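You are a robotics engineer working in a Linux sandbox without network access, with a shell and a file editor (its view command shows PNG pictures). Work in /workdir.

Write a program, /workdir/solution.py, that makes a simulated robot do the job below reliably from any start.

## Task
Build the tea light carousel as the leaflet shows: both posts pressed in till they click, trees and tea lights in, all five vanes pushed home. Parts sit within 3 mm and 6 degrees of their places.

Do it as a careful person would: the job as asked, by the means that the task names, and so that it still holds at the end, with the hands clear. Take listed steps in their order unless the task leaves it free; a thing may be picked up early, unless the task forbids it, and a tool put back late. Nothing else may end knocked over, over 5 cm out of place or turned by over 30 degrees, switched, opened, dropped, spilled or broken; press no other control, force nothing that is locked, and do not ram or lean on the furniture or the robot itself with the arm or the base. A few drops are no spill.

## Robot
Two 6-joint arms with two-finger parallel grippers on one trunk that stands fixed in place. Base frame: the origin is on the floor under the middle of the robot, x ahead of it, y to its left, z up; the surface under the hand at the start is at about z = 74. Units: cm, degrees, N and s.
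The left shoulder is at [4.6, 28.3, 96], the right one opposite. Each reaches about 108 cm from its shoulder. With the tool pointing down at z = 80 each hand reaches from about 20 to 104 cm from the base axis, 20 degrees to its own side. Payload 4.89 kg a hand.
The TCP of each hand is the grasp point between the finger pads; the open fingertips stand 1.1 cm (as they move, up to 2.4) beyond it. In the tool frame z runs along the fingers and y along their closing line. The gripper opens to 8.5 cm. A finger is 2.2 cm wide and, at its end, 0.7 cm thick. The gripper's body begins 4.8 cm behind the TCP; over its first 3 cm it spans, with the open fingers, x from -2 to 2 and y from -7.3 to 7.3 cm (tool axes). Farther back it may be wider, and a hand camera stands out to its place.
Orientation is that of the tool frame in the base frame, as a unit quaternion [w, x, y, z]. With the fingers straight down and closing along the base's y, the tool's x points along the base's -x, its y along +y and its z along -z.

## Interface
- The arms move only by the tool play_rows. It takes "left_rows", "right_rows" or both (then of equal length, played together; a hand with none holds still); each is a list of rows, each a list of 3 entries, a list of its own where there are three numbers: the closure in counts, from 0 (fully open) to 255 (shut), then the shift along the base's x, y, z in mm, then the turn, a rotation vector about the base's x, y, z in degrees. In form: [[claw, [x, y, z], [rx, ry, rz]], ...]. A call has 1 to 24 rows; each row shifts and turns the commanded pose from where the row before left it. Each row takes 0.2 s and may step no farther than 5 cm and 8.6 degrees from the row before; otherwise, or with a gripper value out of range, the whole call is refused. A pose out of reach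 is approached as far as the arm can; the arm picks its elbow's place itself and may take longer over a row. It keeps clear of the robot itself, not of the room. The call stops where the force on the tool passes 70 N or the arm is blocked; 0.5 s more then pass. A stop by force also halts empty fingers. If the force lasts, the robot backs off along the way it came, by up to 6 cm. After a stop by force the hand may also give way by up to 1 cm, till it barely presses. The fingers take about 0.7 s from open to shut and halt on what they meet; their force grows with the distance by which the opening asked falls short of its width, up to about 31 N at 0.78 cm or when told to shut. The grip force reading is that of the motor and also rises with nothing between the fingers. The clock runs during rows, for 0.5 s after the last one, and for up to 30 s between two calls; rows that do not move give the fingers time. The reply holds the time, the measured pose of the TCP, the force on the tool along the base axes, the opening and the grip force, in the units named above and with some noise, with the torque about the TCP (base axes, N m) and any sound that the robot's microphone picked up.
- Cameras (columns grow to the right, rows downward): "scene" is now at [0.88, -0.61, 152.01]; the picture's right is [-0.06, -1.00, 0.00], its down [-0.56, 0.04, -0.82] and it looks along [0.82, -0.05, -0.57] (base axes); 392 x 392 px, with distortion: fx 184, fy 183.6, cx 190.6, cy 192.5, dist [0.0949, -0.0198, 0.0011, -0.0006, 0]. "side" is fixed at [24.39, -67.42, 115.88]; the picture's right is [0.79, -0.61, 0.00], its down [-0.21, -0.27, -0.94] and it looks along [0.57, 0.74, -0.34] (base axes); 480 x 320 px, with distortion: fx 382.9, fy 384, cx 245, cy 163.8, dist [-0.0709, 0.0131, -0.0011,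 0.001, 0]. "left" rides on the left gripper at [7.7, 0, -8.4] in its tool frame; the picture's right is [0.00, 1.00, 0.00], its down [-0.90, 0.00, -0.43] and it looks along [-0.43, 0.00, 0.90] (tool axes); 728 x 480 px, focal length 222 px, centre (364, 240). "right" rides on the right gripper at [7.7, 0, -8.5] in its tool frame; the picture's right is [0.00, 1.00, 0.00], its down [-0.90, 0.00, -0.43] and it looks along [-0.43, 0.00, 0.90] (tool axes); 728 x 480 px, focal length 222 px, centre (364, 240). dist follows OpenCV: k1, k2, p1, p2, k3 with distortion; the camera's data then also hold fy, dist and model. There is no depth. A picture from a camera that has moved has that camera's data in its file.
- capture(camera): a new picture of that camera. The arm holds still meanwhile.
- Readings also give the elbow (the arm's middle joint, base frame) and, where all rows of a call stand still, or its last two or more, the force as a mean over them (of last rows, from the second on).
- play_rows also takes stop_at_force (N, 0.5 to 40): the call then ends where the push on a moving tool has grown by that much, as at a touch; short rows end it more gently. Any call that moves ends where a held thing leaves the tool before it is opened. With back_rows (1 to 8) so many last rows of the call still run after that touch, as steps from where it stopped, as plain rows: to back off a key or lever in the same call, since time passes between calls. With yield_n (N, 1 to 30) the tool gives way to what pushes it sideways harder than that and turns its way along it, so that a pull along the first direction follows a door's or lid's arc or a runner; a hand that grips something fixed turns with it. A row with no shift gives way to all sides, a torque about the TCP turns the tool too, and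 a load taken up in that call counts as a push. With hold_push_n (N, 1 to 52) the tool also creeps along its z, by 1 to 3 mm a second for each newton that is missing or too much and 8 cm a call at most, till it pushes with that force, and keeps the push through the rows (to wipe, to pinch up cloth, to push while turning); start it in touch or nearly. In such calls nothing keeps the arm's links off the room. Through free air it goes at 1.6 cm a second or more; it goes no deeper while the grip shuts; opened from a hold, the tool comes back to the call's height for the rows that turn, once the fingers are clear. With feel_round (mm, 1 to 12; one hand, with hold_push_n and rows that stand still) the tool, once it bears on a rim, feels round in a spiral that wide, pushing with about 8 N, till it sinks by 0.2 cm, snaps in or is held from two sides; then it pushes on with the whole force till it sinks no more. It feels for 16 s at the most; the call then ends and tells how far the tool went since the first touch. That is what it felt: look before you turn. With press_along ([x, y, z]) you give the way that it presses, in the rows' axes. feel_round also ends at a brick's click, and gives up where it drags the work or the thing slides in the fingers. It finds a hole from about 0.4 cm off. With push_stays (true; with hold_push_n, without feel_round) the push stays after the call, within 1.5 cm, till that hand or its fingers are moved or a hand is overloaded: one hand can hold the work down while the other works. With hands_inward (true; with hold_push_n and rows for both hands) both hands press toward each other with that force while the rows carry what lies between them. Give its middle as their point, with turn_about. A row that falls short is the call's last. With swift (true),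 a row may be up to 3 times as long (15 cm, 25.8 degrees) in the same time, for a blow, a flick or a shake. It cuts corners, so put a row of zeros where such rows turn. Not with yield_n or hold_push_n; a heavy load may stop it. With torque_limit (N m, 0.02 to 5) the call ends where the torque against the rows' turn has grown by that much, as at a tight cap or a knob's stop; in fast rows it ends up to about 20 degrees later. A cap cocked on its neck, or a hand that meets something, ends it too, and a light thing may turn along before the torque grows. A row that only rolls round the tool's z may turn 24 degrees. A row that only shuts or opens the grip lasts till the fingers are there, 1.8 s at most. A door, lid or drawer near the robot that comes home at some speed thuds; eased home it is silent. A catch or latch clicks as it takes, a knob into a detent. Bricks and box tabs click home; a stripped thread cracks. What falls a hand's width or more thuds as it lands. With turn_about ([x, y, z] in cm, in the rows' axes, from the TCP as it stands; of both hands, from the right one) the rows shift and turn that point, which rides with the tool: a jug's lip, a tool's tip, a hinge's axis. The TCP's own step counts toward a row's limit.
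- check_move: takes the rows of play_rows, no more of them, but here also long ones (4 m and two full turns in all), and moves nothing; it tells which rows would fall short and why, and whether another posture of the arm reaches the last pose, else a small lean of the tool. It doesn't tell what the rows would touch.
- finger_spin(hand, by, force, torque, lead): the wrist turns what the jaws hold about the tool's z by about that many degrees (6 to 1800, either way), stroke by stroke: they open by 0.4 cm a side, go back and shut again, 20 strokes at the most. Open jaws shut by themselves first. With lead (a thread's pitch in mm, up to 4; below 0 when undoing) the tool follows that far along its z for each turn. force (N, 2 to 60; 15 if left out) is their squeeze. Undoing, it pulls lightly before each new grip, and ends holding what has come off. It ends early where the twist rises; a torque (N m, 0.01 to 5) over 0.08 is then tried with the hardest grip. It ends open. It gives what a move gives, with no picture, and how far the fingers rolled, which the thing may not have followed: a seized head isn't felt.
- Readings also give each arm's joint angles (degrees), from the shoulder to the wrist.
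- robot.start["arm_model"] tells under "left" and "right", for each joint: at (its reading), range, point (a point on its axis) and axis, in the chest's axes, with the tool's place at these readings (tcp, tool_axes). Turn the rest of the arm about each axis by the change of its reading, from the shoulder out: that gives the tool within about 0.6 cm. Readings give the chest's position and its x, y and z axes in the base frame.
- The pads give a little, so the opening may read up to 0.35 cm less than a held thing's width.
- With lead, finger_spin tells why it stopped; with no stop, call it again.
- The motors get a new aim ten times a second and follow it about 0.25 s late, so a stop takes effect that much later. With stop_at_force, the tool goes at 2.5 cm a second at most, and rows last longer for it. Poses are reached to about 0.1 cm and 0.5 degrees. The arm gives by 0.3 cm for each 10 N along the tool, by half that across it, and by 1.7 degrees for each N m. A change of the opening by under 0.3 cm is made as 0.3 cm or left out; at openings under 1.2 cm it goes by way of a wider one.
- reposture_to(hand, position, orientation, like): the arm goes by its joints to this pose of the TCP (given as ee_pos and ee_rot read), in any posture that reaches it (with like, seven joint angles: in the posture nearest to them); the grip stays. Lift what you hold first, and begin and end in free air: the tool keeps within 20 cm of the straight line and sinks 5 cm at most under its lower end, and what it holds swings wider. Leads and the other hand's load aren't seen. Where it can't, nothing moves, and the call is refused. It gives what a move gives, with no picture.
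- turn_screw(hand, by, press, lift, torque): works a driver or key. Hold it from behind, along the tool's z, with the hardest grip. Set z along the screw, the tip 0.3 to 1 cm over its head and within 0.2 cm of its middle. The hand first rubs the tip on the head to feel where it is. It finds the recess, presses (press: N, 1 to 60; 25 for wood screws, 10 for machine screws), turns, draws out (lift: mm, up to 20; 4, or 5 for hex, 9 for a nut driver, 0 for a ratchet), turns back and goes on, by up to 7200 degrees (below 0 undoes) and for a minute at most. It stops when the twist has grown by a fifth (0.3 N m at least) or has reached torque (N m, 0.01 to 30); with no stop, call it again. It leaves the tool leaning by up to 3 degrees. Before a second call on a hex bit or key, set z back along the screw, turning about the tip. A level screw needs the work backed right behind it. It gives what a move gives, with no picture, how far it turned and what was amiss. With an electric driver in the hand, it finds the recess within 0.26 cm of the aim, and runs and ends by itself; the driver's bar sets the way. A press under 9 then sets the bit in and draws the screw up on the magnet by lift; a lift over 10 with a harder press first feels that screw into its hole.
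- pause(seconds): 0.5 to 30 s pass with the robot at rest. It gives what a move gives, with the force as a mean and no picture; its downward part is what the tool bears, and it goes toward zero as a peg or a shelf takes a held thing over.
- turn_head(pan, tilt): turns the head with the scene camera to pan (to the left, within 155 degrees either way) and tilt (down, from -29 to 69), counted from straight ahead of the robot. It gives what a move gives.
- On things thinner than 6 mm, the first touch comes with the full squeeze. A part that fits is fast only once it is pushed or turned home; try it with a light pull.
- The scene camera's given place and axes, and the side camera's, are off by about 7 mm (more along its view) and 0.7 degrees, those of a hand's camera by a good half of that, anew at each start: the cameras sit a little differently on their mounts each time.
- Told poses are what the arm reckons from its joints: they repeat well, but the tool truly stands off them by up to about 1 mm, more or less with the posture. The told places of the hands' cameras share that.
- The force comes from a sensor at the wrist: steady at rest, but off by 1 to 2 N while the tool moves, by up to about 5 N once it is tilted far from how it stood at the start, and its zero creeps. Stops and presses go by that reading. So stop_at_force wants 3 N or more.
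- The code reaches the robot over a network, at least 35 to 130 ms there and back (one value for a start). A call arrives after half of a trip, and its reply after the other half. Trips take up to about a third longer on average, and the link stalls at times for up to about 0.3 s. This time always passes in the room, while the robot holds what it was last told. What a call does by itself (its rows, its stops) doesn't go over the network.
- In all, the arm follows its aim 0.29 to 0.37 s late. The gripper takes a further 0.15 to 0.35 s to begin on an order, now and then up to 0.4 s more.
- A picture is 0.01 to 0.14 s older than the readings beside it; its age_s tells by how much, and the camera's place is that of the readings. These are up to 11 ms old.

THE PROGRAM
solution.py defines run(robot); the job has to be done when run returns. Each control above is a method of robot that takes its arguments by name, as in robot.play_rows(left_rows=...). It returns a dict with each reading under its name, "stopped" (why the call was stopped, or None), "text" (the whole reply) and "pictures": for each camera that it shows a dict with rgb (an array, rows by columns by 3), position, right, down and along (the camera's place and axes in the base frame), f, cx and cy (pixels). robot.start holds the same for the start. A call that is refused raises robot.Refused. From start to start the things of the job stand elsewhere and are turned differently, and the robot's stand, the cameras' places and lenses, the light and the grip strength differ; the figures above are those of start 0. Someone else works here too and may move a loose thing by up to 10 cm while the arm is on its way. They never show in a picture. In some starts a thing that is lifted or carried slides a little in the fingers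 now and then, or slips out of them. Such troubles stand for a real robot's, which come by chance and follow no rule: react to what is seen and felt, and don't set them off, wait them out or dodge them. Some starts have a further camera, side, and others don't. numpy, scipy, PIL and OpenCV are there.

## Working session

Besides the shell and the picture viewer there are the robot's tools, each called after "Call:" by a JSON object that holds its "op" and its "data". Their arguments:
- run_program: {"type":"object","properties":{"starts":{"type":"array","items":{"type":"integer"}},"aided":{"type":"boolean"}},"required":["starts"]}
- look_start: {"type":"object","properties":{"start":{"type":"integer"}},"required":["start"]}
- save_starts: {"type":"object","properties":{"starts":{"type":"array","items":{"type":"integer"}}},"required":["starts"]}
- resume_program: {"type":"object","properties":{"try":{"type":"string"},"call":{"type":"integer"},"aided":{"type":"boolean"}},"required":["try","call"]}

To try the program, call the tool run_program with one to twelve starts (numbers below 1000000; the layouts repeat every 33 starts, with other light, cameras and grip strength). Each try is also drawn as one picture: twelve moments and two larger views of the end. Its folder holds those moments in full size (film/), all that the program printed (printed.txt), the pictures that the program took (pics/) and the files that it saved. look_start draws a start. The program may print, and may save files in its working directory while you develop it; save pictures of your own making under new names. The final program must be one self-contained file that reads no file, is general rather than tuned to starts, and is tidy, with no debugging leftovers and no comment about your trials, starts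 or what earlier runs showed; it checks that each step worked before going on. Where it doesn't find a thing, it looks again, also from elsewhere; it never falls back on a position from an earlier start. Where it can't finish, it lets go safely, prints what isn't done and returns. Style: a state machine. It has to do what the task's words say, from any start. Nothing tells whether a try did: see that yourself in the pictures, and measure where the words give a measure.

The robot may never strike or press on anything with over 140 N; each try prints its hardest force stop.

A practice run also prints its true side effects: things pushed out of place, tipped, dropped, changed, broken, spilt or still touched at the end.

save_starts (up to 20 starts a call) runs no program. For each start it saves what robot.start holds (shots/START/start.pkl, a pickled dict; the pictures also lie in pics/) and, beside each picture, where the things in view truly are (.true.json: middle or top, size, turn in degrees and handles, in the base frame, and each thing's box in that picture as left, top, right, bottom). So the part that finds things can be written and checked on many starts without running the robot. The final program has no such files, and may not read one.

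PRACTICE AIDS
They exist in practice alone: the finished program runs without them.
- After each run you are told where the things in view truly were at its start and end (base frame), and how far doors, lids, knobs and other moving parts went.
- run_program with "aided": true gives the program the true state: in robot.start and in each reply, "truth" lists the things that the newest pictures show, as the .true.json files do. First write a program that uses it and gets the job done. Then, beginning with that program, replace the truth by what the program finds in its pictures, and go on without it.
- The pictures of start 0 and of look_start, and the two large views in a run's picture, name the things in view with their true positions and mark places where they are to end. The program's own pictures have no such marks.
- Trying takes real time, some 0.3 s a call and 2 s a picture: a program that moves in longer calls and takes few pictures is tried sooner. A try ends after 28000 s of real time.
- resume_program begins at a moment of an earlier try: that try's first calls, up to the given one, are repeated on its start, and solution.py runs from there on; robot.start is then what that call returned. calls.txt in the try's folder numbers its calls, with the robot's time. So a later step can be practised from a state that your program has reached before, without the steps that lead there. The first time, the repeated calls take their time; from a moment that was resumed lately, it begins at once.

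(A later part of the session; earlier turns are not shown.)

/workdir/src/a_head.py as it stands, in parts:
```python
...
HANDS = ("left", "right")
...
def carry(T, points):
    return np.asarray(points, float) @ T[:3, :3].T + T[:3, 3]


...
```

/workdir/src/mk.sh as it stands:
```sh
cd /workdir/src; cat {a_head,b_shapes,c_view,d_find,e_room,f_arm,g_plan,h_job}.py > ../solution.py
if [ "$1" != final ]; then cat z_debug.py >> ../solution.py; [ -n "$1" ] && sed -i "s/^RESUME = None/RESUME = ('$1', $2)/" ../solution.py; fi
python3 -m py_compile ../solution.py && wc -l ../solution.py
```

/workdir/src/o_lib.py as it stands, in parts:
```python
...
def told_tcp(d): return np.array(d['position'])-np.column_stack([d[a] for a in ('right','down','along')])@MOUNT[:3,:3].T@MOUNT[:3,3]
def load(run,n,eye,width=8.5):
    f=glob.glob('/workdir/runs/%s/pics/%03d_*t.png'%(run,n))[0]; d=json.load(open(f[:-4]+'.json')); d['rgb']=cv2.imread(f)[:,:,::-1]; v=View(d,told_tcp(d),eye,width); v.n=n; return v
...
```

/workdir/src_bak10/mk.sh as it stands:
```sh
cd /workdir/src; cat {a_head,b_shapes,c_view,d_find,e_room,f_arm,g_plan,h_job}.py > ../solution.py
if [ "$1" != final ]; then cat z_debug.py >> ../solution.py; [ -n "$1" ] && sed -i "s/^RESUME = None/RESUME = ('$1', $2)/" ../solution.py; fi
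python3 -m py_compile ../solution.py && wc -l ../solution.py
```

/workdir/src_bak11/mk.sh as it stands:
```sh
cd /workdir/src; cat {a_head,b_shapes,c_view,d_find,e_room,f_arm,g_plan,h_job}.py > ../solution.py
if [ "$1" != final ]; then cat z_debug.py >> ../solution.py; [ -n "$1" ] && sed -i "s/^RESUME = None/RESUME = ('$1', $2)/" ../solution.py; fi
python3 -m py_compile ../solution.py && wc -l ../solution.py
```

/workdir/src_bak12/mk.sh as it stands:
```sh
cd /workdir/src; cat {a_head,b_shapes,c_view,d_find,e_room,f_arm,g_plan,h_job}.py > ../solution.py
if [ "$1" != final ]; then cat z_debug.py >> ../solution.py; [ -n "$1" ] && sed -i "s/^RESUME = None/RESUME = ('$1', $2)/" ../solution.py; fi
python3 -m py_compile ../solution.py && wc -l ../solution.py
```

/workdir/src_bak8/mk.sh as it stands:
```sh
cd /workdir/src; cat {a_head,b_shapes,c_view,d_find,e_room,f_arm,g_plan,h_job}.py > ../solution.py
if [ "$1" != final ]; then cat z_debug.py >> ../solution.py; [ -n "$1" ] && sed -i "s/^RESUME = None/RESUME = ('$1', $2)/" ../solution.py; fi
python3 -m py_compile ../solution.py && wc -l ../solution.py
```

```bash
cd /workdir/src; python3 o_dart.py | tail -9; for s in 3016 1014 1027; do echo == $s; awk '/plan .* vane/{print} /FIND_SLOT|DART|EASE_IN|WITHDRAW|TURN_HUB|PUSH_HOME|SLIP|SETBACK/{printf "%s ", $0; print ""}' /workdir/runs/067_start$s/log.txt | cut -c1-70 | sed 's/ sim.*//' | tr '\n' ';'; echo; done
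```

```text
067_start1014 way z0.09  F -1.0 -0.7 0.2 EASE_IN 10 TURN_HUB
067_start1027 way z0.09  F -0.2 0.1 1.2 EASE_IN 10 TURN_HUB
067_start3016 way z0.08  F 3.2 -1.1 1.6 WITHDRAW 0 
067_start3016 way z0.08  F 3.1 -0.8 0.6 WITHDRAW 0 
067_start3016 way z0.08  F 3.2 -1.3 1.1 WITHDRAW 0 
067_start3016 way z0.08  F 2.7 -0.8 0.6 WITHDRAW 0 
067_start3016 way z0.09  F 2.5 -0.7 0.4 WITHDRAW 0 
067_start3016 way z0.09  F -0.2 -0.1 0.5 EASE_IN 10 TURN_HUB
067_start3019 way z0.09  F 0.2 -0.1 -0.4 EASE_IN 8 TURN_HUB
== 3016
   SLIP 0.06 3.2 [90.87 -0.02 79.52] t3.0 true [90.7  0.  79.2] t1 y11;   plan right vane [ 78.69 -24.52  75.85] -> [83.99 -1.28 93.34] cost ;#367 FIND_SLOT;#376 EASE_IN;#385 TURN_HUB;   plan right vane [ 89.67 -31.51  75.88] -> [84.53 -1.13 93.45] cost ;#416 FIND_SLOT;#425 EASE_IN;#434 TURN_HUB;   plan right vane [ 78.69 -31.53  75.87] -> [84.45 -1.07 93.49] cost ;#466 FIND_SLOT;#474 EASE_IN;#484 TURN_HUB;   plan right vane [ 89.68 -24.52  75.88] -> [84.31 -0.87 93.59] cost ;#516 FIND_SLOT;#522 WITHDRAW;#530 FIND_SLOT;#539 EASE_IN;#546 TURN_HUB;   plan right vane [ 89.71 -17.51  75.8 ] -> [84.48 -0.81 93.54] cost ;#583 DART;#586 WITHDRAW;#594 DART;#597 WITHDRAW;#605 DART;#608 WITHDRAW;#616 DART;#619 WITHDRAW;#627 DART;#630 WITHDRAW;  !!! SETBACK in WITHDRAW 1 ;   SLIP 0.13 3.2 [ 67.36 -11.03  76.76] t3.3 true [ 67.4 -11.   76.8] ;  !!! SETBACK in RELEASE 2 ;   plan right vane [ 67.4  -11.03  75.42] -> [84.32 -0.71 93.53] cost ;#660 DART;#662 EASE_IN;#672 TURN_HUB;   plan right vane [83.87 -5.29 93.24] -> [83.81 -1.19 93.43] cost 1.2;
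== 1014
  !!! SETBACK in RELEASE 1 ;   SLIP 0.06 3.5 [95.87 -4.85 79.58] t3.6 true [95.7 -5.  79.2] t2 y59;   plan right vane [ 83.73 -29.34  75.9 ] -> [88.71 -6.17 93.41] cost ;#419 FIND_SLOT;#428 EASE_IN;#437 TURN_HUB;   plan right vane [ 83.78 -36.34  75.88] -> [89.41 -6.01 93.45] cost ;#467 FIND_SLOT;#475 WITHDRAW;#483 FIND_SLOT;#488 WITHDRAW;#496 FIND_SLOT;#515 EASE_IN;#524 TURN_HUB;   plan right vane [ 94.76 -36.26  75.88] -> [89.46 -6.06 93.52] cost ;#561 FIND_SLOT;#569 WITHDRAW;#577 FIND_SLOT;#582 WITHDRAW;#590 FIND_SLOT;#605 EASE_IN;#614 TURN_HUB;   plan right vane [ 94.79 -29.26  75.83] -> [89.4  -5.79 93.59] cost ;#650 FIND_SLOT;#658 EASE_IN;#666 TURN_HUB;   plan right vane [ 94.73 -22.26  75.88] -> [89.45 -5.6  93.57] cost ;#700 DART;#702 EASE_IN;#712 TURN_HUB;   plan right vane [ 88.8  -10.24  93.35] -> [88.83 -6.15 93.53] cost ;   plan right vane [ 88.86 -10.42  93.28] -> [88.81 -6.11 93.44] cost ;#735 PUSH_HOME;   plan right vane [88.9  -9.9  93.44] -> [89.55 -3.52 93.4 ] cost 1.5;#760 PUSH_HOME;   plan left vane [ 88.59 -10.52  93.03] -> [87.63 -5.52 93.5 ] cost 1;#792 PUSH_HOME;   plan left vane [ 88.96 -10.27  93.1 ] -> [90.12 -5.24 93.27] cost 1;#829 PUSH_HOME;
== 1027
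   SLIP 0.01 3.4 [90.84 -5.   79.58] t3.2 true [90.8 -5.  79.2] t1 y-5;   plan right vane [ 78.69 -29.58  75.83] -> [84.51 -6.24 93.41] cost ;#376 FIND_SLOT;#384 EASE_IN;#395 TURN_HUB;   plan right vane [ 78.69 -36.59  75.88] -> [84.55 -6.17 93.44] cost ;#426 FIND_SLOT;#435 EASE_IN;#445 TURN_HUB;   plan right vane [ 89.67 -36.58  75.89] -> [84.5  -5.95 93.5 ] cost ;#479 FIND_SLOT;#488 EASE_IN;#496 TURN_HUB;   plan right vane [ 89.68 -29.59  75.89] -> [84.39 -5.84 93.59] cost ;#527 FIND_SLOT;#533 WITHDRAW;#541 FIND_SLOT;#550 EASE_IN;#557 TURN_HUB;   plan right vane [ 89.71 -22.59  75.82] -> [84.38 -5.83 93.55] cost ;#594 DART;#596 EASE_IN;#606 TURN_HUB;   plan right vane [ 83.88 -10.34  93.26] -> [83.89 -6.24 93.43] cost ;   plan right vane [ 83.94 -10.35  93.29] -> [85.09 -5.36 93.39] cost ;#627 PUSH_HOME;   plan right vane [ 83.86 -10.19  93.29] -> [84.36 -3.75 93.38] cost ;#653 PUSH_HOME;
```

```bash
cd /workdir/src; cat > o_d.py <<'E'
exec(open('o_lib.py').read())
for s in (3016,3019,1014,1027):
    D=pickle.load(open('/workdir/runs/067_start%d/dbg.pkl'%s,'rb'))['d']
    for h in HANDS:
        X=[(n,st,told_tcp(p)-np.array(r)) for n,hh,st,r,p in D if hh==h]; d=np.array([x[2] for x in X]); A=np.array([x[2] for x in X if x[1]=='ALIGN'])
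        print(s,h,len(X),'mean',d.mean(0),'std',d.std(0),'max dev',np.abs(d-np.median(d,0)).max(0),'align',A.mean(0),A.std(0))
E
python3 o_d.py; n=$(grep -n "FIND_SLOT\|DART" /workdir/runs/067_start3016/log.txt | wc -l); echo $n; grep -B100 -m1 "SETBACK" /workdir/runs/067_start3016/log.txt | grep -v "^    #" | cut -c1-140 | tail -100
```

```text
3016 left 73 mean [ 0.05  0.05 -0.04] std [0.03 0.03 0.02] max dev [0.07 0.07 0.06] align [ 0.05  0.06 -0.04] [0.03 0.01 0.01]
3016 right 113 mean [-0.03 -0.07 -0.03] std [0.03 0.03 0.02] max dev [0.08 0.1  0.05] align [-0.04 -0.07 -0.03] [0.02 0.02 0.02]
3019 left 64 mean [ 0.02 -0.01 -0.03] std [0.02 0.03 0.02] max dev [0.04 0.1  0.04] align [ 0.02 -0.   -0.04] [0.02 0.01 0.02]
3019 right 101 mean [ 0.25 -0.01 -0.51] std [0.23 0.34 0.14] max dev [0.79 0.66 0.46] align [ 0.39 -0.05 -0.49] [0.17 0.28 0.05]
1014 left 59 mean [-0.01  0.08 -0.05] std [0.02 0.02 0.03] max dev [0.06 0.06 0.07] align [-0.01  0.08 -0.06] [0.02 0.02 0.02]
1014 right 138 mean [-0.01 -0.03 -0.15] std [0.11 0.12 0.09] max dev [0.25 0.22 0.23] align [-0.05  0.03 -0.16] [0.06 0.13 0.03]
1027 left 68 mean [-0.08 -0.03 -0.04] std [0.03 0.03 0.02] max dev [0.07 0.1  0.06] align [-0.09 -0.01 -0.04] [0.03 0.02 0.02]
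1027 right 104 mean [-0.01  0.07 -0.03] std [0.02 0.04 0.02] max dev [0.05 0.09 0.06] align [-0.02  0.06 -0.03] [0.02 0.02 0.01]
11
   f189 best base+3 v[563, 565] s0.70 [83.92  0.04 76.4 ] t0.1 y-0 d[ 0.02  0.02 -0.03] r0.2 true [83.9  0.  76.4] t0 y-90.0
   f190 best hub+4 v[563, 565] s0.72 [83.84  0.28 93.38] t5.7 y159 d[ 0.   -0.01 -0.  ] r0.4 true [83.8  0.3 93.4] t5 y14.0
   f191 best hub v[563, 565] s0.58 [83.8   0.26 93.42] t5.5 y159 d[-0.04 -0.03  0.04] r1.0 true [83.8  0.3 93.4] t5 y14.0
   f192 best vane v[563, 565] s0.82 [78.88  2.28 92.79] t34.2 y157 d[ 0.02  0.03 -0.03] r0.4 true [78.8  2.3 92.8] t35 y158.0
   f193 best vane v[563, 565] s0.77 [80.38 -3.84 93.5 ] t34.2 y-130 d[0.04 0.   0.1 ] r1.5 true [80.4 -3.8 93.5] t35 y-130.0
   f194 best vane v[563, 565] s0.75 [89.08  1.53 93.23] t25.3 y13 d[ 0.07  0.01 -0.14] r1.8 true [89.1  1.5 93.2] t25 y13.0
   f195 best vane v[563, 565] s0.76 [84.24  5.65 92.73] t28.0 y85 d[ 0.02  0.08 -0.07] r1.6 true [84.3  5.6 92.7] t29 y85.0
   f196 fit hub v[563, 565] s0.58 [83.8   0.26 93.42] t5.5 y159 d[-0. -0.  0.] r0.0 true [83.8  0.3 93.4] t5 y14.0
   f197 best vane v[563, 565] s0.82 [78.88  2.28 92.79] t34.2 y157 d[ 0.02  0.03 -0.03] r0.4 true [78.8  2.3 92.8] t35 y158.0
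   f198 best vane v[563, 565] s0.77 [80.38 -3.84 93.5 ] t34.2 y-130 d[0.04 0.   0.1 ] r1.5 true [80.4 -3.8 93.5] t35 y-130.0
   f199 best vane v[563, 565] s0.75 [89.08  1.53 93.23] t25.3 y13 d[ 0.07  0.02 -0.14] r1.8 true [89.1  1.5 93.2] t25 y13.0
   f200 best vane v[563, 565] s0.76 [84.24  5.64 92.72] t27.9 y85 d[ 0.02  0.08 -0.07] r1.4 true [84.3  5.6 92.7] t29 y85.0
   f201 fit hub v[563, 565] s0.58 [83.8   0.26 93.42] t5.5 y159 d[-0.  0.  0.] r0.0 true [83.8  0.3 93.4] t5 y14.0
#565 CHOOSE sim1123 real2444
   plan right vane [ 89.71 -17.51  75.8 ] -> [84.48 -0.81 93.54] cost 0.9 pitch 6
#565 AIM sim1123 real2444
   f202 best base+3 v[567, 569] s0.76 [83.9   0.03 76.51] t0.1 y-0 d[-0.03 -0.01  0.12] r0.0 true [83.9  0.  76.4] t0 y-90.0
   f203 best hub+4 v[567, 569] s0.73 [83.8   0.26 93.46] t5.5 y159 d[ 0.02  0.02 -0.08] r0.2 true [83.8  0.3 93.4] t5 y14.0
   f204 best hub v[567, 569] s0.59 [83.82  0.27 93.46] t4.7 y159 d[0.02 0.01 0.  ] r1.0 true [83.8  0.3 93.4] t5 y14.0
#569 FIND sim1135 real2466
   f205 settle vane v[571, 574] s0.88 [ 89.7  -17.48  75.73] t1.1 y0 d[-0.01  0.03 -0.07] r0.5 true [ 89.7 -17.5  75.7] t0 y0.0
#574 PICK sim1150 real2488
   f206 fit vane v[576] s0.89 [ 89.67 -17.5   75.8 ] t0.6 y0 d[-0.03 -0.02  0.08] r0.5 true [ 89.7 -17.5  75.7] t0 y0.0
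   f207 fit vane v[571, 574, 576] s0.88 [ 89.7  -17.49  75.74] t0.9 y0 d[-0.   -0.01  0.01] r0.2 true [ 89.7 -17.5  75.7] t0 y0.0
   f208 fit vane v[580] s0.84 [ 89.66 -17.57  78.21] t1.1 y1 d[-0.06 -0.02 -0.01] r0.3 true [ 89.7 -17.6  78.2] t0 y1.0
#580 TRANSPORT sim1162 real2511
#581 ALIGN sim1166 real2521
   f209 fit vane v[583] s0.76 [87.99 -6.32 94.07] t30.0 y-57 d[-0.01  0.03 -0.04] r0.4 true [88.  -6.3 94.1] t29 y-57.0
   f210 best hub v[583] s0.60 [83.79  0.25 93.46] t4.7 y159 d[-0.03 -0.02 -0.  ] r0.0 true [83.8  0.3 93.4] t5 y14.0
   target [87.39 -7.12 95.78] way [ 0.54 -0.84  0.08]
#583 DART sim1168 real2526
#586 WITHDRAW sim1174 real2545
  !!! MISS vane
#587 AIM_ANEW sim1176 real2551
   f211 best base+3 v[589, 591] s0.74 [83.83  0.04 76.44] t0.1 y0 d[-0.07  0.01 -0.07] r0.4 true [83.9  0.  76.4] t0 y-90.0
   f212 best hub+4 v[589, 591] s0.70 [83.69  0.29 93.44] t5.0 y159 d[-0.06  0.    0.04] r1.7 true [83.7  0.3 93.4] t5 y15.0
   f213 best hub v[589, 591] s0.58 [83.7   0.29 93.42] t4.5 y159 d[ 0.01  0.   -0.02] r1.3 true [83.7  0.3 93.4] t5 y15.0
#591 TRANSPORT sim1183 real2573
#592 ALIGN sim1190 real2587
   f214 fit vane v[594] s0.75 [87.83 -6.18 94.03] t30.2 y-57 d[-0.02  0.04 -0.04] r0.3 true [87.8 -6.2 94.1] t29 y-57.0
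   f215 best hub v[594] s0.68 [83.71  0.29 93.42] t4.5 y159 d[ 0.01 -0.   -0.  ] r0.0 true [83.7  0.3 93.4] t5 y15.0
   target [87.35 -7.09 95.71] way [ 0.54 -0.84  0.08]
#594 DART sim1192 real2592
#597 WITHDRAW sim1198 real2608
  !!! MISS vane
#598 AIM_ANEW sim1200 real2611
   f216 best base+3 v[600, 602] s0.75 [83.78  0.04 76.42] t0.1 y0 d[-0.04 -0.   -0.03] r0.0 true [83.9  0.  76.4] t0 y-90.0
   f217 best hub+4 v[600, 602] s0.72 [83.61  0.29 93.44] t5.1 y160 d[-0.04  0.    0.04] r1.9 true [83.6  0.3 93.4] t5 y16.0
   f218 best hub v[600, 602] s0.62 [83.63  0.3  93.41] t4.7 y160 d[ 0.01  0.01 -0.03] r1.2 true [83.6  0.3 93.4] t5 y16.0
#602 TRANSPORT sim1206 real2625
#603 ALIGN sim1213 real2634
   f219 fit vane v[605] s0.75 [87.93 -6.05 94.03] t30.9 y-57 d[-0.02  0.04 -0.04] r0.3 true [87.9 -6.1 94. ] t30 y-56.0
   f220 best hub v[605] s0.72 [83.63  0.31 93.41] t4.7 y160 d[0.   0.01 0.  ] r0.0 true [83.6  0.3 93.4] t5 y16.0
   target [87.37 -7.01 95.72] way [ 0.55 -0.83  0.08]
#605 DART sim1215 real2638
#608 WITHDRAW sim1221 real2652
  !!! MISS vane
#609 AIM_ANEW sim1223 real2655
   f221 best base+3 v[611, 613] s0.76 [83.89  0.01 76.36] t0.1 y-1 d[ 0.1  -0.03 -0.06] r1.1 true [83.8  0.  76.4] t0 y-90.0
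   f222 best hub+4 v[611, 613] s0.67 [83.58  0.29 93.43] t5.5 y160 d[-0.15  0.01  0.07] r1.5 true [83.6  0.3 93.4] t5 y16.0
   f223 best hub v[611, 613] s0.50 [83.61  0.31 93.42] t4.6 y160 d[ 0.03  0.02 -0.01] r1.2 true [83.6  0.3 93.4] t5 y16.0
#613 TRANSPORT sim1229 real2668
#614 ALIGN sim1236 real2678
   f224 fit vane v[616] s0.74 [87.82 -6.1  94.08] t30.6 y-56 d[-0.02  0.04 -0.03] r0.3 true [87.8 -6.1 94.1] t29 y-56.0
   f225 best hub v[616] s0.68 [83.61  0.3  93.42] t4.6 y160 d[ 0.   -0.01 -0.  ] r0.0 true [83.6  0.3 93.4] t5 y16.0
   target [87.33 -7.04 95.71] way [ 0.55 -0.83  0.08]
#616 DART sim1237 real2682
#619 WITHDRAW sim1244 real2698
  !!! MISS vane
#620 AIM_ANEW sim1246 real2701
   f226 best base+3 v[622, 624] s0.76 [83.76  0.05 76.43] t0.1 y0 d[-0.13  0.04  0.07] r1.0 true [83.8  0.  76.4] t0 y-90.0
   f227 best hub+4 v[622, 624] s0.73 [83.57  0.3  93.44] t5.5 y162 d[ 0.09 -0.05 -0.05] r1.6 true [83.6  0.3 93.4] t5 y18.0
   f228 best hub v[622, 624] s0.59 [83.58  0.3  93.42] t5.1 y162 d[ 0.02  0.   -0.02] r1.2 true [83.6  0.3 93.4] t5 y18.0
#624 TRANSPORT sim1252 real2717
#625 ALIGN sim1259 real2727
   f229 fit vane v[627] s0.74 [88.15 -5.91 94.01] t30.9 y-55 d[-0.01  0.04 -0.04] r0.2 true [88.1 -5.9 94. ] t30 y-55.0
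   f230 best hub v[627] s0.68 [83.58  0.31 93.42] t5.1 y162 d[-0.    0.01 -0.  ] r0.0 true [83.6  0.3 93.4] t5 y18.0
   target [87.59 -6.84 95.8 ] way [ 0.58 -0.81  0.09]
#627 DART sim1261 real2731
#630 WITHDRAW sim1268 real2746
  !!! SETBACK in WITHDRAW 1
```

```bash
cd /workdir/src; sed -n '/^def vane_shape/,/^$/p' b_shapes.py; for s in 3016 1014 1027 3019; do echo == $s; python3 - <<E
import re
L=open('/workdir/runs/067_start$s/log.txt').read().split('\n')
out=''
for l in L:
    m=re.match(r'#(\d+) (FIND_SLOT|DART|EASE_IN|WITHDRAW|TURN_HUB)',l)
    if m: out+=('\n' if m.group(2) in('FIND_SLOT','DART') else ' ')+m.group(2)[:4]
    m=re.match(r'    T#\d+ d(\S+) z(\S+) s(\S+) F\((.*)\)',l)
    if m:
        F=[float(x) for x in m.group(4).split()]
        if max(map(abs,F))>0.75: out+=' [%s z%s s%s|%s]'%m.groups()
print(out)
E
done | cut -c1-900; sed -n '/#583 DART/,/#587 AIM/p;/#594 DART/,/#597 W/p;/#605 DART/,/#608 W/p;/#652 ALIGN/,/#662 EASE/p' /workdir/runs/067_start3016/log.txt | cut -c1-130; grep -B8 "#660 DART" /workdir/runs/067_start3016/log.txt | cut -c1-130;  grep -A3 "#660 DART" /workdir/runs/067_start3016/log.txt | cut -c1-130
```

```text
def vane_shape():
    """Origin in the middle of the tab's end; x runs along the blade."""
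    half = [(0, 0.47), (0.2, 0.6), (TAB, 0.6), (TAB, 0.93), (TAB + 0.25, 1.18), (4.47, 1.8), (7.95, 1.79), (VANE_LENGTH, 1.59)]
    shape = Shape(0.12).prism([(x, -y) for x, y in half] + half[::-1], -0.15, 0.15)
    shape.line((6.6, -1.5, 0.15), (6.6, 1.5, 0.15), UP, UP, (1, 0, 0), PAINT)
    shape.block(-0.15, 0.15, half=(0.75, 0.6), at=(0.75, 0)).block(-0.15, 0.15, half=(0.75, 1.4), at=(2.2, 0))
    return shape.block(-0.15, 0.15, half=(2.62, 1.8), at=(5.58, 0))

== 3016

FIND EASE [1.74 z0.02 s0.01|2.0 -0.5 0.3] TURN
FIND EASE [1.75 z-0.01 s-0.03|1.3 -0.3 0.5] TURN
FIND EASE [1.77 z-0.02 s-0.04|2.9 0.6 1.2] [1.75 z-0.04 s-0.01|2.7 0.3 0.5] TURN
FIND [0.25 z0.10 s-0.03|1.1 0.2 0.2] [0.32 z0.10 s-0.04|2.4 0.4 0.6] WITH
FIND EASE [1.30 z0.01 s-0.13|0.9 0.5 -0.1] [1.38 z0.02 s-0.08|1.0 0.2 -0.0] [1.49 z0.02 s-0.12|2.7 0.8 0.1] TURN
DART WITH
DART WITH
DART WITH
DART WITH
DART WITH
DART EASE [1.83 z-0.08 s0.04|1.0 -0.6 0.5] [1.89 z-0.07 s0.05|2.6 -0.7 0.5] TURN
== 1014

FIND [0.40 z0.05 s-0.02|0.8 -0.1 -0.2] EASE [1.70 z0.05 s-0.05|1.5 0.6 -0.4] TURN
FIND [0.23 z-0.02 s-0.05|-0.9 -0.1 0.0] [0.34 z-0.02 s-0.06|-0.2 -0.5 -0.8] [0.46 z-0.05 s-0.09|0.4 -1.1 -0.9] [0.54 z-0.01 s-0.06|1.4 -1.5 -0.3] WITH
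FIND [0.18 z0.05 s-0.01|1.5 0.0 -0.4] WITH
FIND [0.30 z0.59 s-0.04|1.0 0.1 0.5] [0.38 z0.60 s-0.08|2.4 -0.4 0.9] [0.38 z0.60 s-0.08|2.5 -0.4 0.9] [0.35 z0.44 s-0.04|2.0 0.1 0.9] [0.34 z0.41 s-0.05|1.6 0.0 0.7] [0.36 z0.36 s-0.05|2.0 -0.6 0.5] [0.38 z0.30 s-0.12|1.8 -0.3 1.0] [0.38 z0.22 s-0.04|2.5 -0.4 1.2] [0.35 z0.13 s-0.03|2.1 0.3 1.1] [0.35 z0.13 s-0.03|1.6 0.2 1.1] EASE [1.64 z0.05 s-0.04|2.2 0.8 0.3] TURN
FIND [0.51 z0.06 s-0.02|1.0 -0.5 0.8] [0.61 z0.05 s-0.05|2.8 -0.7 0.7] WITH
FIND [0.12 z0.05 s-0.04|-0.3 -0.4 -1.1] [0.23 z0.05 s-0.05|1.3 -0.6 -1.1] WITH
FIND [0.11 z0.49 s-0.02|-1.0 0.4 0.3] [0.29 z0.51 s-0.03|2.0 0.3 0.1] [0.22 z0.36 s-0.02|1.2 0.5 0.6] [0.30 z0.40 s-0.04|2.4 0.9 0.6] [0.32 z0.31 s-0.04|2.4 0.6 1.5] [0.30 z0.33 s-0.12|1.7 0.7 0.6] [0.29 z0.21 s-0.03|2.4 0.7 1.4] [0.29 z0.21 s-0.04|2.7 0.8 1.7] EASE [1.55 z0.09 s-0.05|2.2 -0.1 -0.5] TURN
FIND [0.30 z0.04 s-0.05|0.9 -0.4 0.4] [0.65 z0.03 s-0.01|1.0 -0.6 0.7] EASE [0.80 z0.05 s0.01|0.9 -0.5 -0.0] [0.92 z0.06 s-0.03|0.8 0.0 0.0] [1.04 z0.05 s-0.05|1.0 -0.0 -0.4] [1.12 z0.05 s-0.01|1.0 0.2 -0.5] [1.41 z0.05 s-0.05|1.1 0.3 0.4] [1.54 z0.05 s-0.07|1.1 -0.1 0.2] [1.59 z0.04 s-0.01|1.6 -0.4 0.4] TURN
DART EASE [0.83 z-0.09 s0.02|-0.8 -1.1 0.3] [0.97 z-0.09 s-0.02|-1.1 -0.5 0.4] [1.11 z-0.08 s-0.02|-1.1 -0.5 0.3] [1.28 z-0.05 s-0.04|-0.9 0.1 0.7] [1.90 z-0.13 s-0.08|2.0 -0.1 0.5] TURN
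== 1027

FIND EASE [1.87 z0.08 s-0.04|2.2 -0.4 0.7] TURN
FIND EASE [1.78 z0.04 s-0.04|0.9 -0.2 0.5] [1.84 z0.07 s-0.06|2.5 0.4 0.9] TURN
FIND EASE [0.94 z0.05 s0.04|0.2 0.8 0.2] [1.67 z0.09 s-0.01|1.4 -0.3 -0.1] TURN
FIND [-0.04 z0.04 s-0.05|0.0 -0.1 -1.0] [0.24 z0.06 s-0.09|3.0 -0.4 -0.2] WITH
FIND [0.58 z0.00 s-0.09|-0.2 0.8 -0.0] EASE [1.39 z0.03 s-0.09|0.8 -0.1 0.2] [1.49 z0.04 s-0.09|2.5 0.3 0.4] TURN
DART EASE [0.87 z-0.13 s-0.01|0.0 0.2 0.9] [1.78 z-0.09 s-0.00|0.5 0.5 1.0] [1.88 z-0.12 s0.01|2.2 0.4 1.7] [1.83 z-0.08 s0.04|1.7 -0.1 0.3] TURN
== 3019

FIND EASE [1.76 z0.02 s0.10|1.8 -0.5 0.3] TURN
FIND EASE [1.80 z0.02 s0.02|1.6 -0.4 0.5] TURN
FIND EASE [1.78 z-0.02 s-0.01|1.9 0.2 0.2] TURN
FIND EASE [1.55 z0.02 s-0.05|1.8 0.1 0.5] TURN
DART EASE [1.73 z-0.06 s-0.03|1.4 -0.7 -0.2] TURN
#583 DART sim1168 real2526
    #584 r 5 [87.55, -7.32, 95.84] [0.68, -0.79, -1.07] w 3.6  
    #585 r 8 [87.23, -7.06, 95.07] [1.42, -3.94, 0.57] w 3.6  
    #586 r 5 [87.48, -7.36, 95.82] [0.3, -0.4, -1.0] w 3.6  
#586 WITHDRAW sim1174 real2545
    #587 r 6 [87.88, -8.02, 95.87] [0.54, -0.32, -0.99] w 3.6  
  !!! MISS vane
#587 AIM_ANEW sim1176 real2551
#594 DART sim1192 real2592
    #595 r 5 [87.52, -7.28, 95.79] [0.64, -0.46, -0.81] w 3.6  
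    #596 r 8 [87.2, -7.0, 94.94] [1.62, -3.41, -0.26] w 3.6  
    #597 r 5 [87.45, -7.33, 95.72] [0.6, -0.8, -0.6] w 3.6  
#597 WITHDRAW sim1198 real2608
#605 DART sim1215 real2638
    #606 r 5 [87.55, -7.29, 95.77] [0.65, -0.43, -1.04] w 3.6  
    #607 r 8 [87.36, -6.95, 94.98] [1.28, -3.82, 0.03] w 3.6  
    #608 r 5 [87.59, -7.24, 95.72] [0.2, -0.5, -1.4] w 3.6  
#608 WITHDRAW sim1221 real2652
   f236 fit vane v[653] s0.86 [ 67.37 -11.02  75.09] t0.1 y0 d[-0.04  0.03  0.07] r0.2 true [ 67.4 -11.   75. ] t0 y0.0
   f237 fit vane v[649, 651, 653] s0.83 [ 67.39 -11.04  75.07] t0.1 y0 d[-0.02  0.02  0.05] r0.2 true [ 67.4 -11.   75. ] t0 y0.0
   f238 fit vane v[657] s0.81 [ 67.39 -11.05  77.43] t0.0 y-0 d[0.01 0.01 0.01] r0.1 true [ 67.4 -11.1  77.4] t0 y0.0
#657 TRANSPORT sim1320 real2826
#658 ALIGN sim1326 real2837
   f239 fit vane v[660] s0.75 [88.04 -5.88 94.05] t30.0 y-54 d[ 0.02 -0.01  0.  ] r0.2 true [88.1 -5.9 94.1] t30 y-54.0
   f240 best hub v[660] s0.60 [83.59  0.3  93.41] t5.3 y162 d[-0.02 -0.   -0.  ] r0.0 true [83.6  0.3 93.4] t6 y18.0
   target [87.57 -7.04 96.02] way [ 0.58 -0.81  0.09]
#660 DART sim1328 real2840
#660 DART sim1328 real2840
    #661 r 5 [87.71, -7.26, 96.06] [0.03, -0.54, -0.7] w 3.6  
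    #662 r 8 [87.52, -6.97, 95.15] [-0.17, -0.43, -0.22] w 3.6  
#662 EASE_IN sim1332 real2849
```

```bash
cd /workdir/src; cat > o_pitch.py <<'E'
exec(open('o_lib.py').read())
import re,os
rows=[]
for f in sorted(glob.glob('/workdir/runs/0[56]*/dbg.pkl')):
    R=os.path.dirname(f)
    if int(R.split('/')[-1][:3])<56: continue
    D=pickle.load(open(f,'rb')); F=D['fits']; L=open(R+'/log.txt').read().split('\n'); st=None; cur=None; table=D['snaps'][min(D['snaps'])]['room'][0] if D['snaps'] else 74
    for l in L:
        m=re.match(r'#\d+ (\w+)',l)
        if m:
            st=m.group(1)
            if st=='PICK': cur=dict(f=[],miss=0,kind=None)
            if cur and st in('FIND_SLOT','DART') and not cur['kind']: cur['kind']=st
            if cur and st=='WITHDRAW': cur['miss']+=1
            if cur and st in('TURN_HUB','RECOVER','AFTER_DROP'):
                if cur['kind'] and len(cur['f'])>=3:
                    P=F[cur['f'][1]]['pose']; P2=F[cur['f'][2]]['pose']@F[cur['f'][2]]['members'][0][1]
                    if P[2,3]>75.4 and P[2,2]>0.99: rows.append((np.degrees(P[2,0]),np.degrees(P[2,1]),P[2,3]-table,carry(P,(5.9,0,0))[2]-table,cur['miss'],cur['kind']=='DART',P[0,3],P[1,3],int(R.split('/')[-1][:3]),int(R.split('start')[1])))
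                cur=None
        m=re.match(r'   f(\d+) fit vane',l)
        if m and cur and st=='PICK': cur['f'].append(int(m.group(1)))
A=np.array(rows); print(len(A),'pitch',A[:,0].mean(),A[:,0].std(),'roll',A[:,1].mean(),A[:,1].std(),'tab z',A[:,2].mean(),A[:,2].std(),'grip z',A[:,3].mean(),A[:,3].std())
for col,name in ((0,'pitch'),(1,'roll'),(2,'tabz'),(3,'gripz')):
    o=np.argsort(A[:,col]); print(name,[('%.2f'%A[c,col].mean(),'%.2f'%(A[c,4]>0).mean()) for c in np.array_split(o,7)])
print(A[(A[:,4]>1)|(A[:,8]==67)])
E
python3 o_pitch.py
```

```text
161 pitch -0.1582823690508205 0.47958580238900816 roll 0.3744708829697557 1.123732698047576 tab z 1.7841458696530403 0.058463328106986005 grip z 1.767846833575058 0.055247349885184836
pitch [('-0.71', '0.13'), ('-0.35', '0.30'), ('-0.22', '0.17'), ('-0.14', '0.13'), ('-0.03', '0.17'), ('0.09', '0.04'), ('0.25', '0.22')]
roll [('-1.23', '0.09'), ('-0.82', '0.13'), ('-0.17', '0.17'), ('0.53', '0.13'), ('0.94', '0.17'), ('1.36', '0.22'), ('2.00', '0.26')]
tabz [('1.70', '0.13'), ('1.74', '0.17'), ('1.76', '0.13'), ('1.77', '0.09'), ('1.79', '0.17'), ('1.83', '0.17'), ('1.89', '0.30')]
gripz [('1.69', '0.13'), ('1.73', '0.17'), ('1.75', '0.00'), ('1.77', '0.17'), ('1.78', '0.22'), ('1.81', '0.17'), ('1.85', '0.30')]
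[[  -0.21   -0.55    1.79    1.77    2.      0.     85.54  -36.47   56.     37.  ]
 [  -0.25    0.27    1.8     1.77    2.      0.     85.55  -29.49   56.     37.  ]
 [   0.21    0.59    1.76    1.78    2.      0.     90.59  -29.65   56.     57.  ]
 [  -0.36    1.31    1.85    1.81    2.      0.     85.68  -19.51   59.    110.  ]
 [  -0.53    2.5     1.83    1.78    2.      0.     74.62  -41.47   60.    137.  ]
 [  -0.34    1.55    1.89    1.86    2.      0.     74.52  -31.5    60.    141.  ]
 [  -0.04    0.38    1.77    1.76    2.      0.     74.52  -26.62   60.    151.  ]
 [  -0.33    1.5     1.85    1.82    2.      0.     85.59  -24.49   60.     64.  ]
 [  -0.05   -0.87    1.77    1.77    2.      0.     85.56  -26.51   62.   1001.  ]
 [   0.04   -0.62    1.76    1.76    4.      0.     74.66  -24.46   62.   1010.  ]
 [  -0.32    1.99    1.9     1.86    2.      0.     79.63  -36.46   62.   1014.  ]
 [  -0.2     1.03    1.76    1.74    2.      0.     74.61  -36.48   62.   1027.  ]
 [  -0.23   -1.23    1.74    1.72    2.      1.     85.6   -36.45   62.   1027.  ]
 [  -0.29    1.45    1.86    1.83    2.      0.     79.67  -36.51   63.   1005.  ]
 [  -0.35    1.63    1.88    1.84    2.      0.     90.65  -36.5    63.   1005.  ]
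 [  -0.49    1.67    1.9     1.85    0.      0.     79.6   -29.45   67.   1014.  ]
 [  -0.15    1.98    1.89    1.88    2.      0.     79.6   -36.44   67.   1014.  ]
 [  -0.5     1.78    1.98    1.93    2.      0.     90.58  -36.41   67.   1014.  ]
 [  -0.01    0.6     1.84    1.84    0.      0.     90.6   -29.43   67.   1014.  ]
 [   0.14    1.25    1.83    1.85    0.      1.     90.6   -22.4    67.   1014.  ]
 [  -0.41    0.89    1.76    1.71    0.      0.     74.63  -29.59   67.   1027.  ]
 [  -0.53    1.9     1.83    1.78    0.      0.     74.6   -36.53   67.   1027.  ]
 [  -0.21    1.8     1.79    1.77    0.      0.     85.58  -36.55   67.   1027.  ]
 [  -0.04    0.77    1.74    1.74    1.      0.     85.61  -29.56   67.   1027.  ]
 [  -0.04    0.43    1.72    1.71    0.      1.     85.62  -22.53   67.   1027.  ]
 [   0.06   -1.06    1.78    1.78    0.      0.     74.59  -24.5    67.   3016.  ]
 [  -0.07   -1.14    1.79    1.78    0.      0.     85.59  -31.47   67.   3016.  ]
 [   0.22   -0.23    1.76    1.78    0.      0.     74.58  -31.47   67.   3016.  ]
 [   0.18   -1.01    1.75    1.77    1.      0.     85.59  -24.48   67.   3016.  ]
 [   0.17    0.9     1.72    1.74    5.      1.     85.6   -17.49   67.   3016.  ]
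 [  -0.42   -1.18    1.8     1.76    0.      0.     74.59  -24.49   67.   3019.  ]
 [  -0.29   -0.62    1.78    1.75    0.      0.     74.59  -31.48   67.   3019.  ]
 [  -0.16    0.5     1.75    1.73    0.      0.     85.59  -17.51   67.   3019.  ]
 [  -0.29   -0.83    1.8     1.77    0.      0.     85.58  -24.47   67.   3019.  ]
 [  -0.35   -0.87    1.78    1.74    0.      1.     85.61  -31.46   67.   3019.  ]]
```

```bash
cd /workdir/src; rm -rf ../src_bak14; cp -r ../src ../src_bak14; bash mk.sh final; wc /workdir/solution.py; cp /workdir/solution.py /workdir/final_v3.py.txt; python3 -c "import ast;ast.parse(open('/workdir/solution.py').read())"; grep -n "DART" /workdir/solution.py; grep -n -i "debug\|truth\|open(" /workdir/solution.py | head
```

```text
2492 ../solution.py
  2492  15659 127567 /workdir/solution.py
1652:DART_AIMS = (0.04, -0.08, 0.2, -0.2, 0.34)    # over the middle of the slot
1653:DART_PATH = ((0.0, 0.0), (0.17, 0.0), (0.33, 0.0), (0.5, 0.35), (0.65, 0.8), (0.75, 1.25))    # depth, share of the hub's lean taken out
1681:    DART = auto()          # put the last vane's tab into its slot and right the hub, in one move
2231:        return State.DART if all(slot.part or slot is seat for slot in self.hub.borne) else State.FIND_SLOT
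2297:        if not self.present_tab(DART_AIMS[self.misses] * seat.goal[:3, 2]):
2300:        for depth, share in DART_PATH:    # the vanes on the low side of a leaning hub creep out as long as it is touched
```

```bash
cd /workdir; sed -n 2195,2400p solution.py; nproc; uptime
```

```text
        arm.in_hand = arm.as_gripped = shifted(inverse(plan.grasp), carry(inverse(arm.pose), grasp[:3, 3]) * [1, 0, 1])
        if seat.part:
            self.spin = np.eye(4)
            return State.TURN_HUB
        near_seat = seat.bearer and np.linalg.norm(part.middle - carry(seat.goal, part.centre)) < 2.5
        way = (seat.depth + HOVER) * seat.way_out if near_seat else 2.5 * UP
        arm.slide(shifted(arm.aim, way), 0.5)
        self.weigh_up_grip(arm.picture())
        return State.TRANSPORT

    def transport(self):
        arm, seat = self.arm, self.seat
        spins = HOLDS[seat.kind].spins
        spins = spins[::len(spins) // seat.symmetry]
        grasps = spins @ inverse(arm.in_hand)
        rolls = arm.kinematics.solve(seat.goal @ grasps)[0][:, 5] - arm.kinematics.solve(arm.aim)[0][5]
        costs = delivery_strain(arm, self.part, grasps, seat, give=0.25) + np.abs(rolls) / 200
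        for index in np.argsort(costs)[:min(4, np.isfinite(costs).sum())]:
            self.spin = spins[index]
            if arm.travel(self.tool_at(seat.depth + HOVER + 1.5)):
                return State.ALIGN
        raise Setback(f"there is no clear way for the {seat.kind}")

    def align(self):
        arm, seat = self.arm, self.seat
        arm.slide(self.tool_at(seat.depth + HOVER), 0.5)
        view = arm.picture()
        self.weigh_up_grip(view)
        if seat.bearer and seat.kind != "hub":
            shift = 0.1 if self.misses and seat.kind != "vane" else 0.03
            seat.bearer.move(self.aimed)
            parts = [seat.bearer.part] if seat.kind == "vane" else seat.bearer.body()
            if self.refit(seat.bearer, parts, [view], leeway((shift, shift, 0.008), 0.15, 0.5), sigmas=WIDE[2:]) < 0.3:
                raise Setback(f"the {seat.bearer.kind} is not where it was")
        if seat.bearer is not self.hub:
            return State.INSERT
        return State.DART if all(slot.part or slot is seat for slot in self.hub.borne) else State.FIND_SLOT

    def insert(self):
        arm, seat = self.arm, self.seat
        closing = self.tool_at(0)[:3, 1]
        nudges = (PEG_NUDGES + arm.bias) @ [np.cross(closing, seat.way_out), closing]
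        if seat.kind == "tree" and seat.bearer:    # the hole moves outward as the turntable tips under the push
            nudges += 0.07 * yawed(seat.bearing)[:3, 0]
        gaps = (seat.depth + HOVER, seat.depth + LEAD_IN, -1.2)
        hover, lead_in, beyond = (shifted(self.tool_at(gap), nudges[self.misses]) for gap in gaps)
        arm.clicked = False
        if arm.arrive(line(arm.aim, hover, 0.5) + line(hover, lead_in, 0.4), touch=4.0):
            if seat.kind in DELICATE:
                arm.probe(beyond, 0.1, arm.force)
            else:
                arm.feel(beyond, 0.15, 4.0)
        short, before = self.shortfall(), np.inf
        allowed = SHORTFALLS.get(seat.kind, 0.3) + kept_off(seat.kind, inverse(arm.in_hand)) / 2
        while allowed < short < before - 0.1 and seat.kind not in ("tree", *DELICATE):    # it may only have grazed the rim
            arm.feel(beyond, 0.15, 9.0 if short < seat.depth - 0.25 else 4.0)
            short, before = self.shortfall(), short
        if not seat.bearer:
            return State.RELEASE
        if short < allowed:
            arm.bias += 0.7 * PEG_NUDGES[self.misses]
            return State.PRESS if seat.kind == "post" else State.RELEASE
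        if short > seat.depth + 0.35:    # the part is farther from the camera than it seemed to be
            sight = (self.part.pose - arm.pose @ arm.eye.mount)[:3, 3]
            arm.as_gripped = inverse(arm.pose) @ shifted(self.part.pose, sight * (seat.depth - short) / (sight @ seat.way_out))
        arm.slide(shifted(arm.aim, (max(seat.depth - short, 0) + HOVER) * seat.way_out), 0.4)
        self.misses += 1
        if self.misses == len(nudges):
            raise Setback(f"the {seat.kind} does not go in")
        return State.ALIGN

    def press(self):
        arm = self.arm
        for pose in line(arm.aim, shifted(arm.aim, -1.8 * self.seat.way_out), 0.2):
            if not arm.clicked:
                arm.play([pose], still=2)
        return State.RELEASE

    def find_slot(self):
        arm, seat = self.arm, self.seat
        height, aside, bottom = TAB_SWEEPS[self.misses]
        rise = HUB_RADIUS * max(np.radians(HUB_LEAN) - seat.way_out[2], 0) * (bottom < 0)    # of the slot, as the hub leans from the push
        if not self.present_tab((height + rise) * UP + aside * np.cross(UP, seat.way_out)):
            return State.WITHDRAW
        rim = None
        for _ in range(MAX_STEPS):
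            depth, (push, across) = seat.depth - self.shortfall(), self.load_on_tab()
            if depth > (0.62 if rim is None else min(rim + 0.17, 0.83)) or across @ UP > 2.2:
                return State.EASE_IN
            if push > LIGHT_PUSH:
                rim, height = depth, height - 0.06
                if height < bottom:
                    break
                self.step_tab(-0.04 * (push > 1.8), -0.06 * UP)
                continue
            if rim is None and depth < 0.05:    # still in free air, so the arm's own error can be trimmed
                arm.aim = blend(arm.aim, arm.pose, 0.5)
            self.step_tab(TAB_STEP)
        return State.WITHDRAW

    def dart(self):
        arm, seat, leaning = self.arm, self.seat, self.hub.part.pose
        if not self.present_tab(DART_AIMS[self.misses] * seat.goal[:3, 2]):
            return State.WITHDRAW
        start, poses = arm.aim, []
        for depth, share in DART_PATH:    # the vanes on the low side of a leaning hub creep out as long as it is touched
            self.hub.move(leaning)
            self.level_hub(share)
            poses.append(self.tool_at(seat.depth - depth))
        arm.play(poses, still=2)
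        if self.load_on_tab()[0] < LIGHT_PUSH:
            return State.EASE_IN
        arm.play(line(arm.aim, start, 0.2))
        self.hub.move(leaning)
        return State.WITHDRAW

    def ease_in(self):
        binds = 0
        for _ in range(MAX_STEPS):
            short, (push, across) = self.shortfall(), self.load_on_tab()
            if short < -1.0:    # the tab has passed the hub by
                break
            if push < LIGHT_PUSH:
                self.step_tab(TAB_STEP)
                continue
            if binds == MAX_BINDS or (short < 0.3 and np.linalg.norm(across) < 1.2):
                return State.TURN_HUB if short < 0.3 else State.WITHDRAW
            binds += 1
            give = min(0.06 * np.linalg.norm(across), 0.12)
            if give < 0.05:
                self.level_hub(0.35)
            self.step_tab(-0.04 * (push > 1.8), give * unit(across))
        return State.WITHDRAW

    def withdraw(self):
        arm, seat = self.arm, self.seat
        clear = shifted(arm.aim, max(seat.depth + LEAD_IN - self.shortfall(), 0) * seat.way_out)
        arm.arrive(line(arm.aim, clear, 0.08) + line(clear, shifted(clear, (HOVER - LEAD_IN) * seat.way_out), 0.3))
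        self.misses += 1
        if self.misses == len(TAB_SWEEPS):
            raise Setback("the vane does not go in")
        return State.AIM_ANEW

    def aim_anew(self):
        self.hub.move(self.aimed)
        if not self.measure_seat():
            raise Setback("the hub is not where it was")
        return State.TRANSPORT

    def turn_hub(self):
        arm, seat, hub = self.arm, self.seat, self.hub
        seat.part, seat.home, self.part.pose = self.part, True, seat.goal
        self.level_hub()
        turns = np.arange(-99, 100, 3)
        hubs = np.array([hub.part.pose @ yawed(angle) for angle in turns])
        tools = hubs @ seat.place @ inverse(arm.in_hand)
        steps = np.array([backed(tools, by) for by in (0, APPROACH)])
        blocked = turns[np.isinf(strain(arm, steps, HOLDS["vane"].width + SLACK, hub.load())) & (turns != 0)]
        limits = blocked[blocked < 0].max(initial=-102) + 3, blocked[blocked > 0].min(initial=102) - 3
        wishes = [wrap(SLOT_BEARING - slot.bearing) for slot in hub.borne if not slot.home]
        wishes = wishes or sorted((wrap(bearing - seat.bearing) for bearing in LAST_BEARINGS), key=abs)
        angle = np.clip(min(wishes, key=lambda wish: abs(wish - np.clip(wish, *limits))), *limits)
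        poses = line(arm.aim, self.tool_at(0), 0.2, 1.5)
        for pose in line(hub.part.pose, hub.part.pose @ yawed(angle), 1.0, 3.0):
            hub.move(pose)
            poses.append(self.tool_at(0))
        arm.play(poses, still=2)
        arm.probe(self.tool_at(-0.9), 0.12, arm.force)
        arm.play(line(arm.aim, shifted(arm.pose, 0.33 * seat.way_out), 0.1))
        return State.RELEASE

    def release(self):
        self.let_go()
        if not self.seat.bearer:
            self.setbacks += 1
            return State.CHOOSE
        return State.CHECK

    def check(self):
        seat = self.seat
        seat.part, self.part.pose = self.part, seat.rest
        seat.home = seat.kind == "post" and self.arm.clicked
        if not seat.home and not self.verify(seat):
            raise Setback(f"the {seat.kind} is not in its place")
        if seat.kind == "post" and not self.arm.clicked and not seat.pushes:
            return State.PRESS_ON_TOP
        self.setbacks, self.fittings = 0, self.fittings + 1
        jolted = seat.kind == "vane" and self.misses and not all(slot.part for slot in self.hub.borne)
        return State.GAUGE if jolted else State.CHOOSE

    def press_on_top(self):
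        start, arm = self.get_ready(self.pushes_on(self.seat)).tool, self.arm
        arm.clicked = False
        for force in (20.0, 30.0, 40.0):
            if not arm.clicked:
                arm.feel(shifted(start, -6.0 * UP), 0.25, force)
        arm.slide(start)
        if not arm.clicked:
            print("the post took a full push without a click")
        self.seat.pushes += 1
        return State.CHECK

    def push_home(self):
        seat, balls = self.seat, gripper_balls(0)
        start = self.get_ready(self.pushes_on(seat)).tool
        arm, goal = self.arm, shifted(start, -4.6 * seat.way_out)
2
 23:02:19 up 20:25,  0 users,  load average: 0.10, 0.18, 0.19
```

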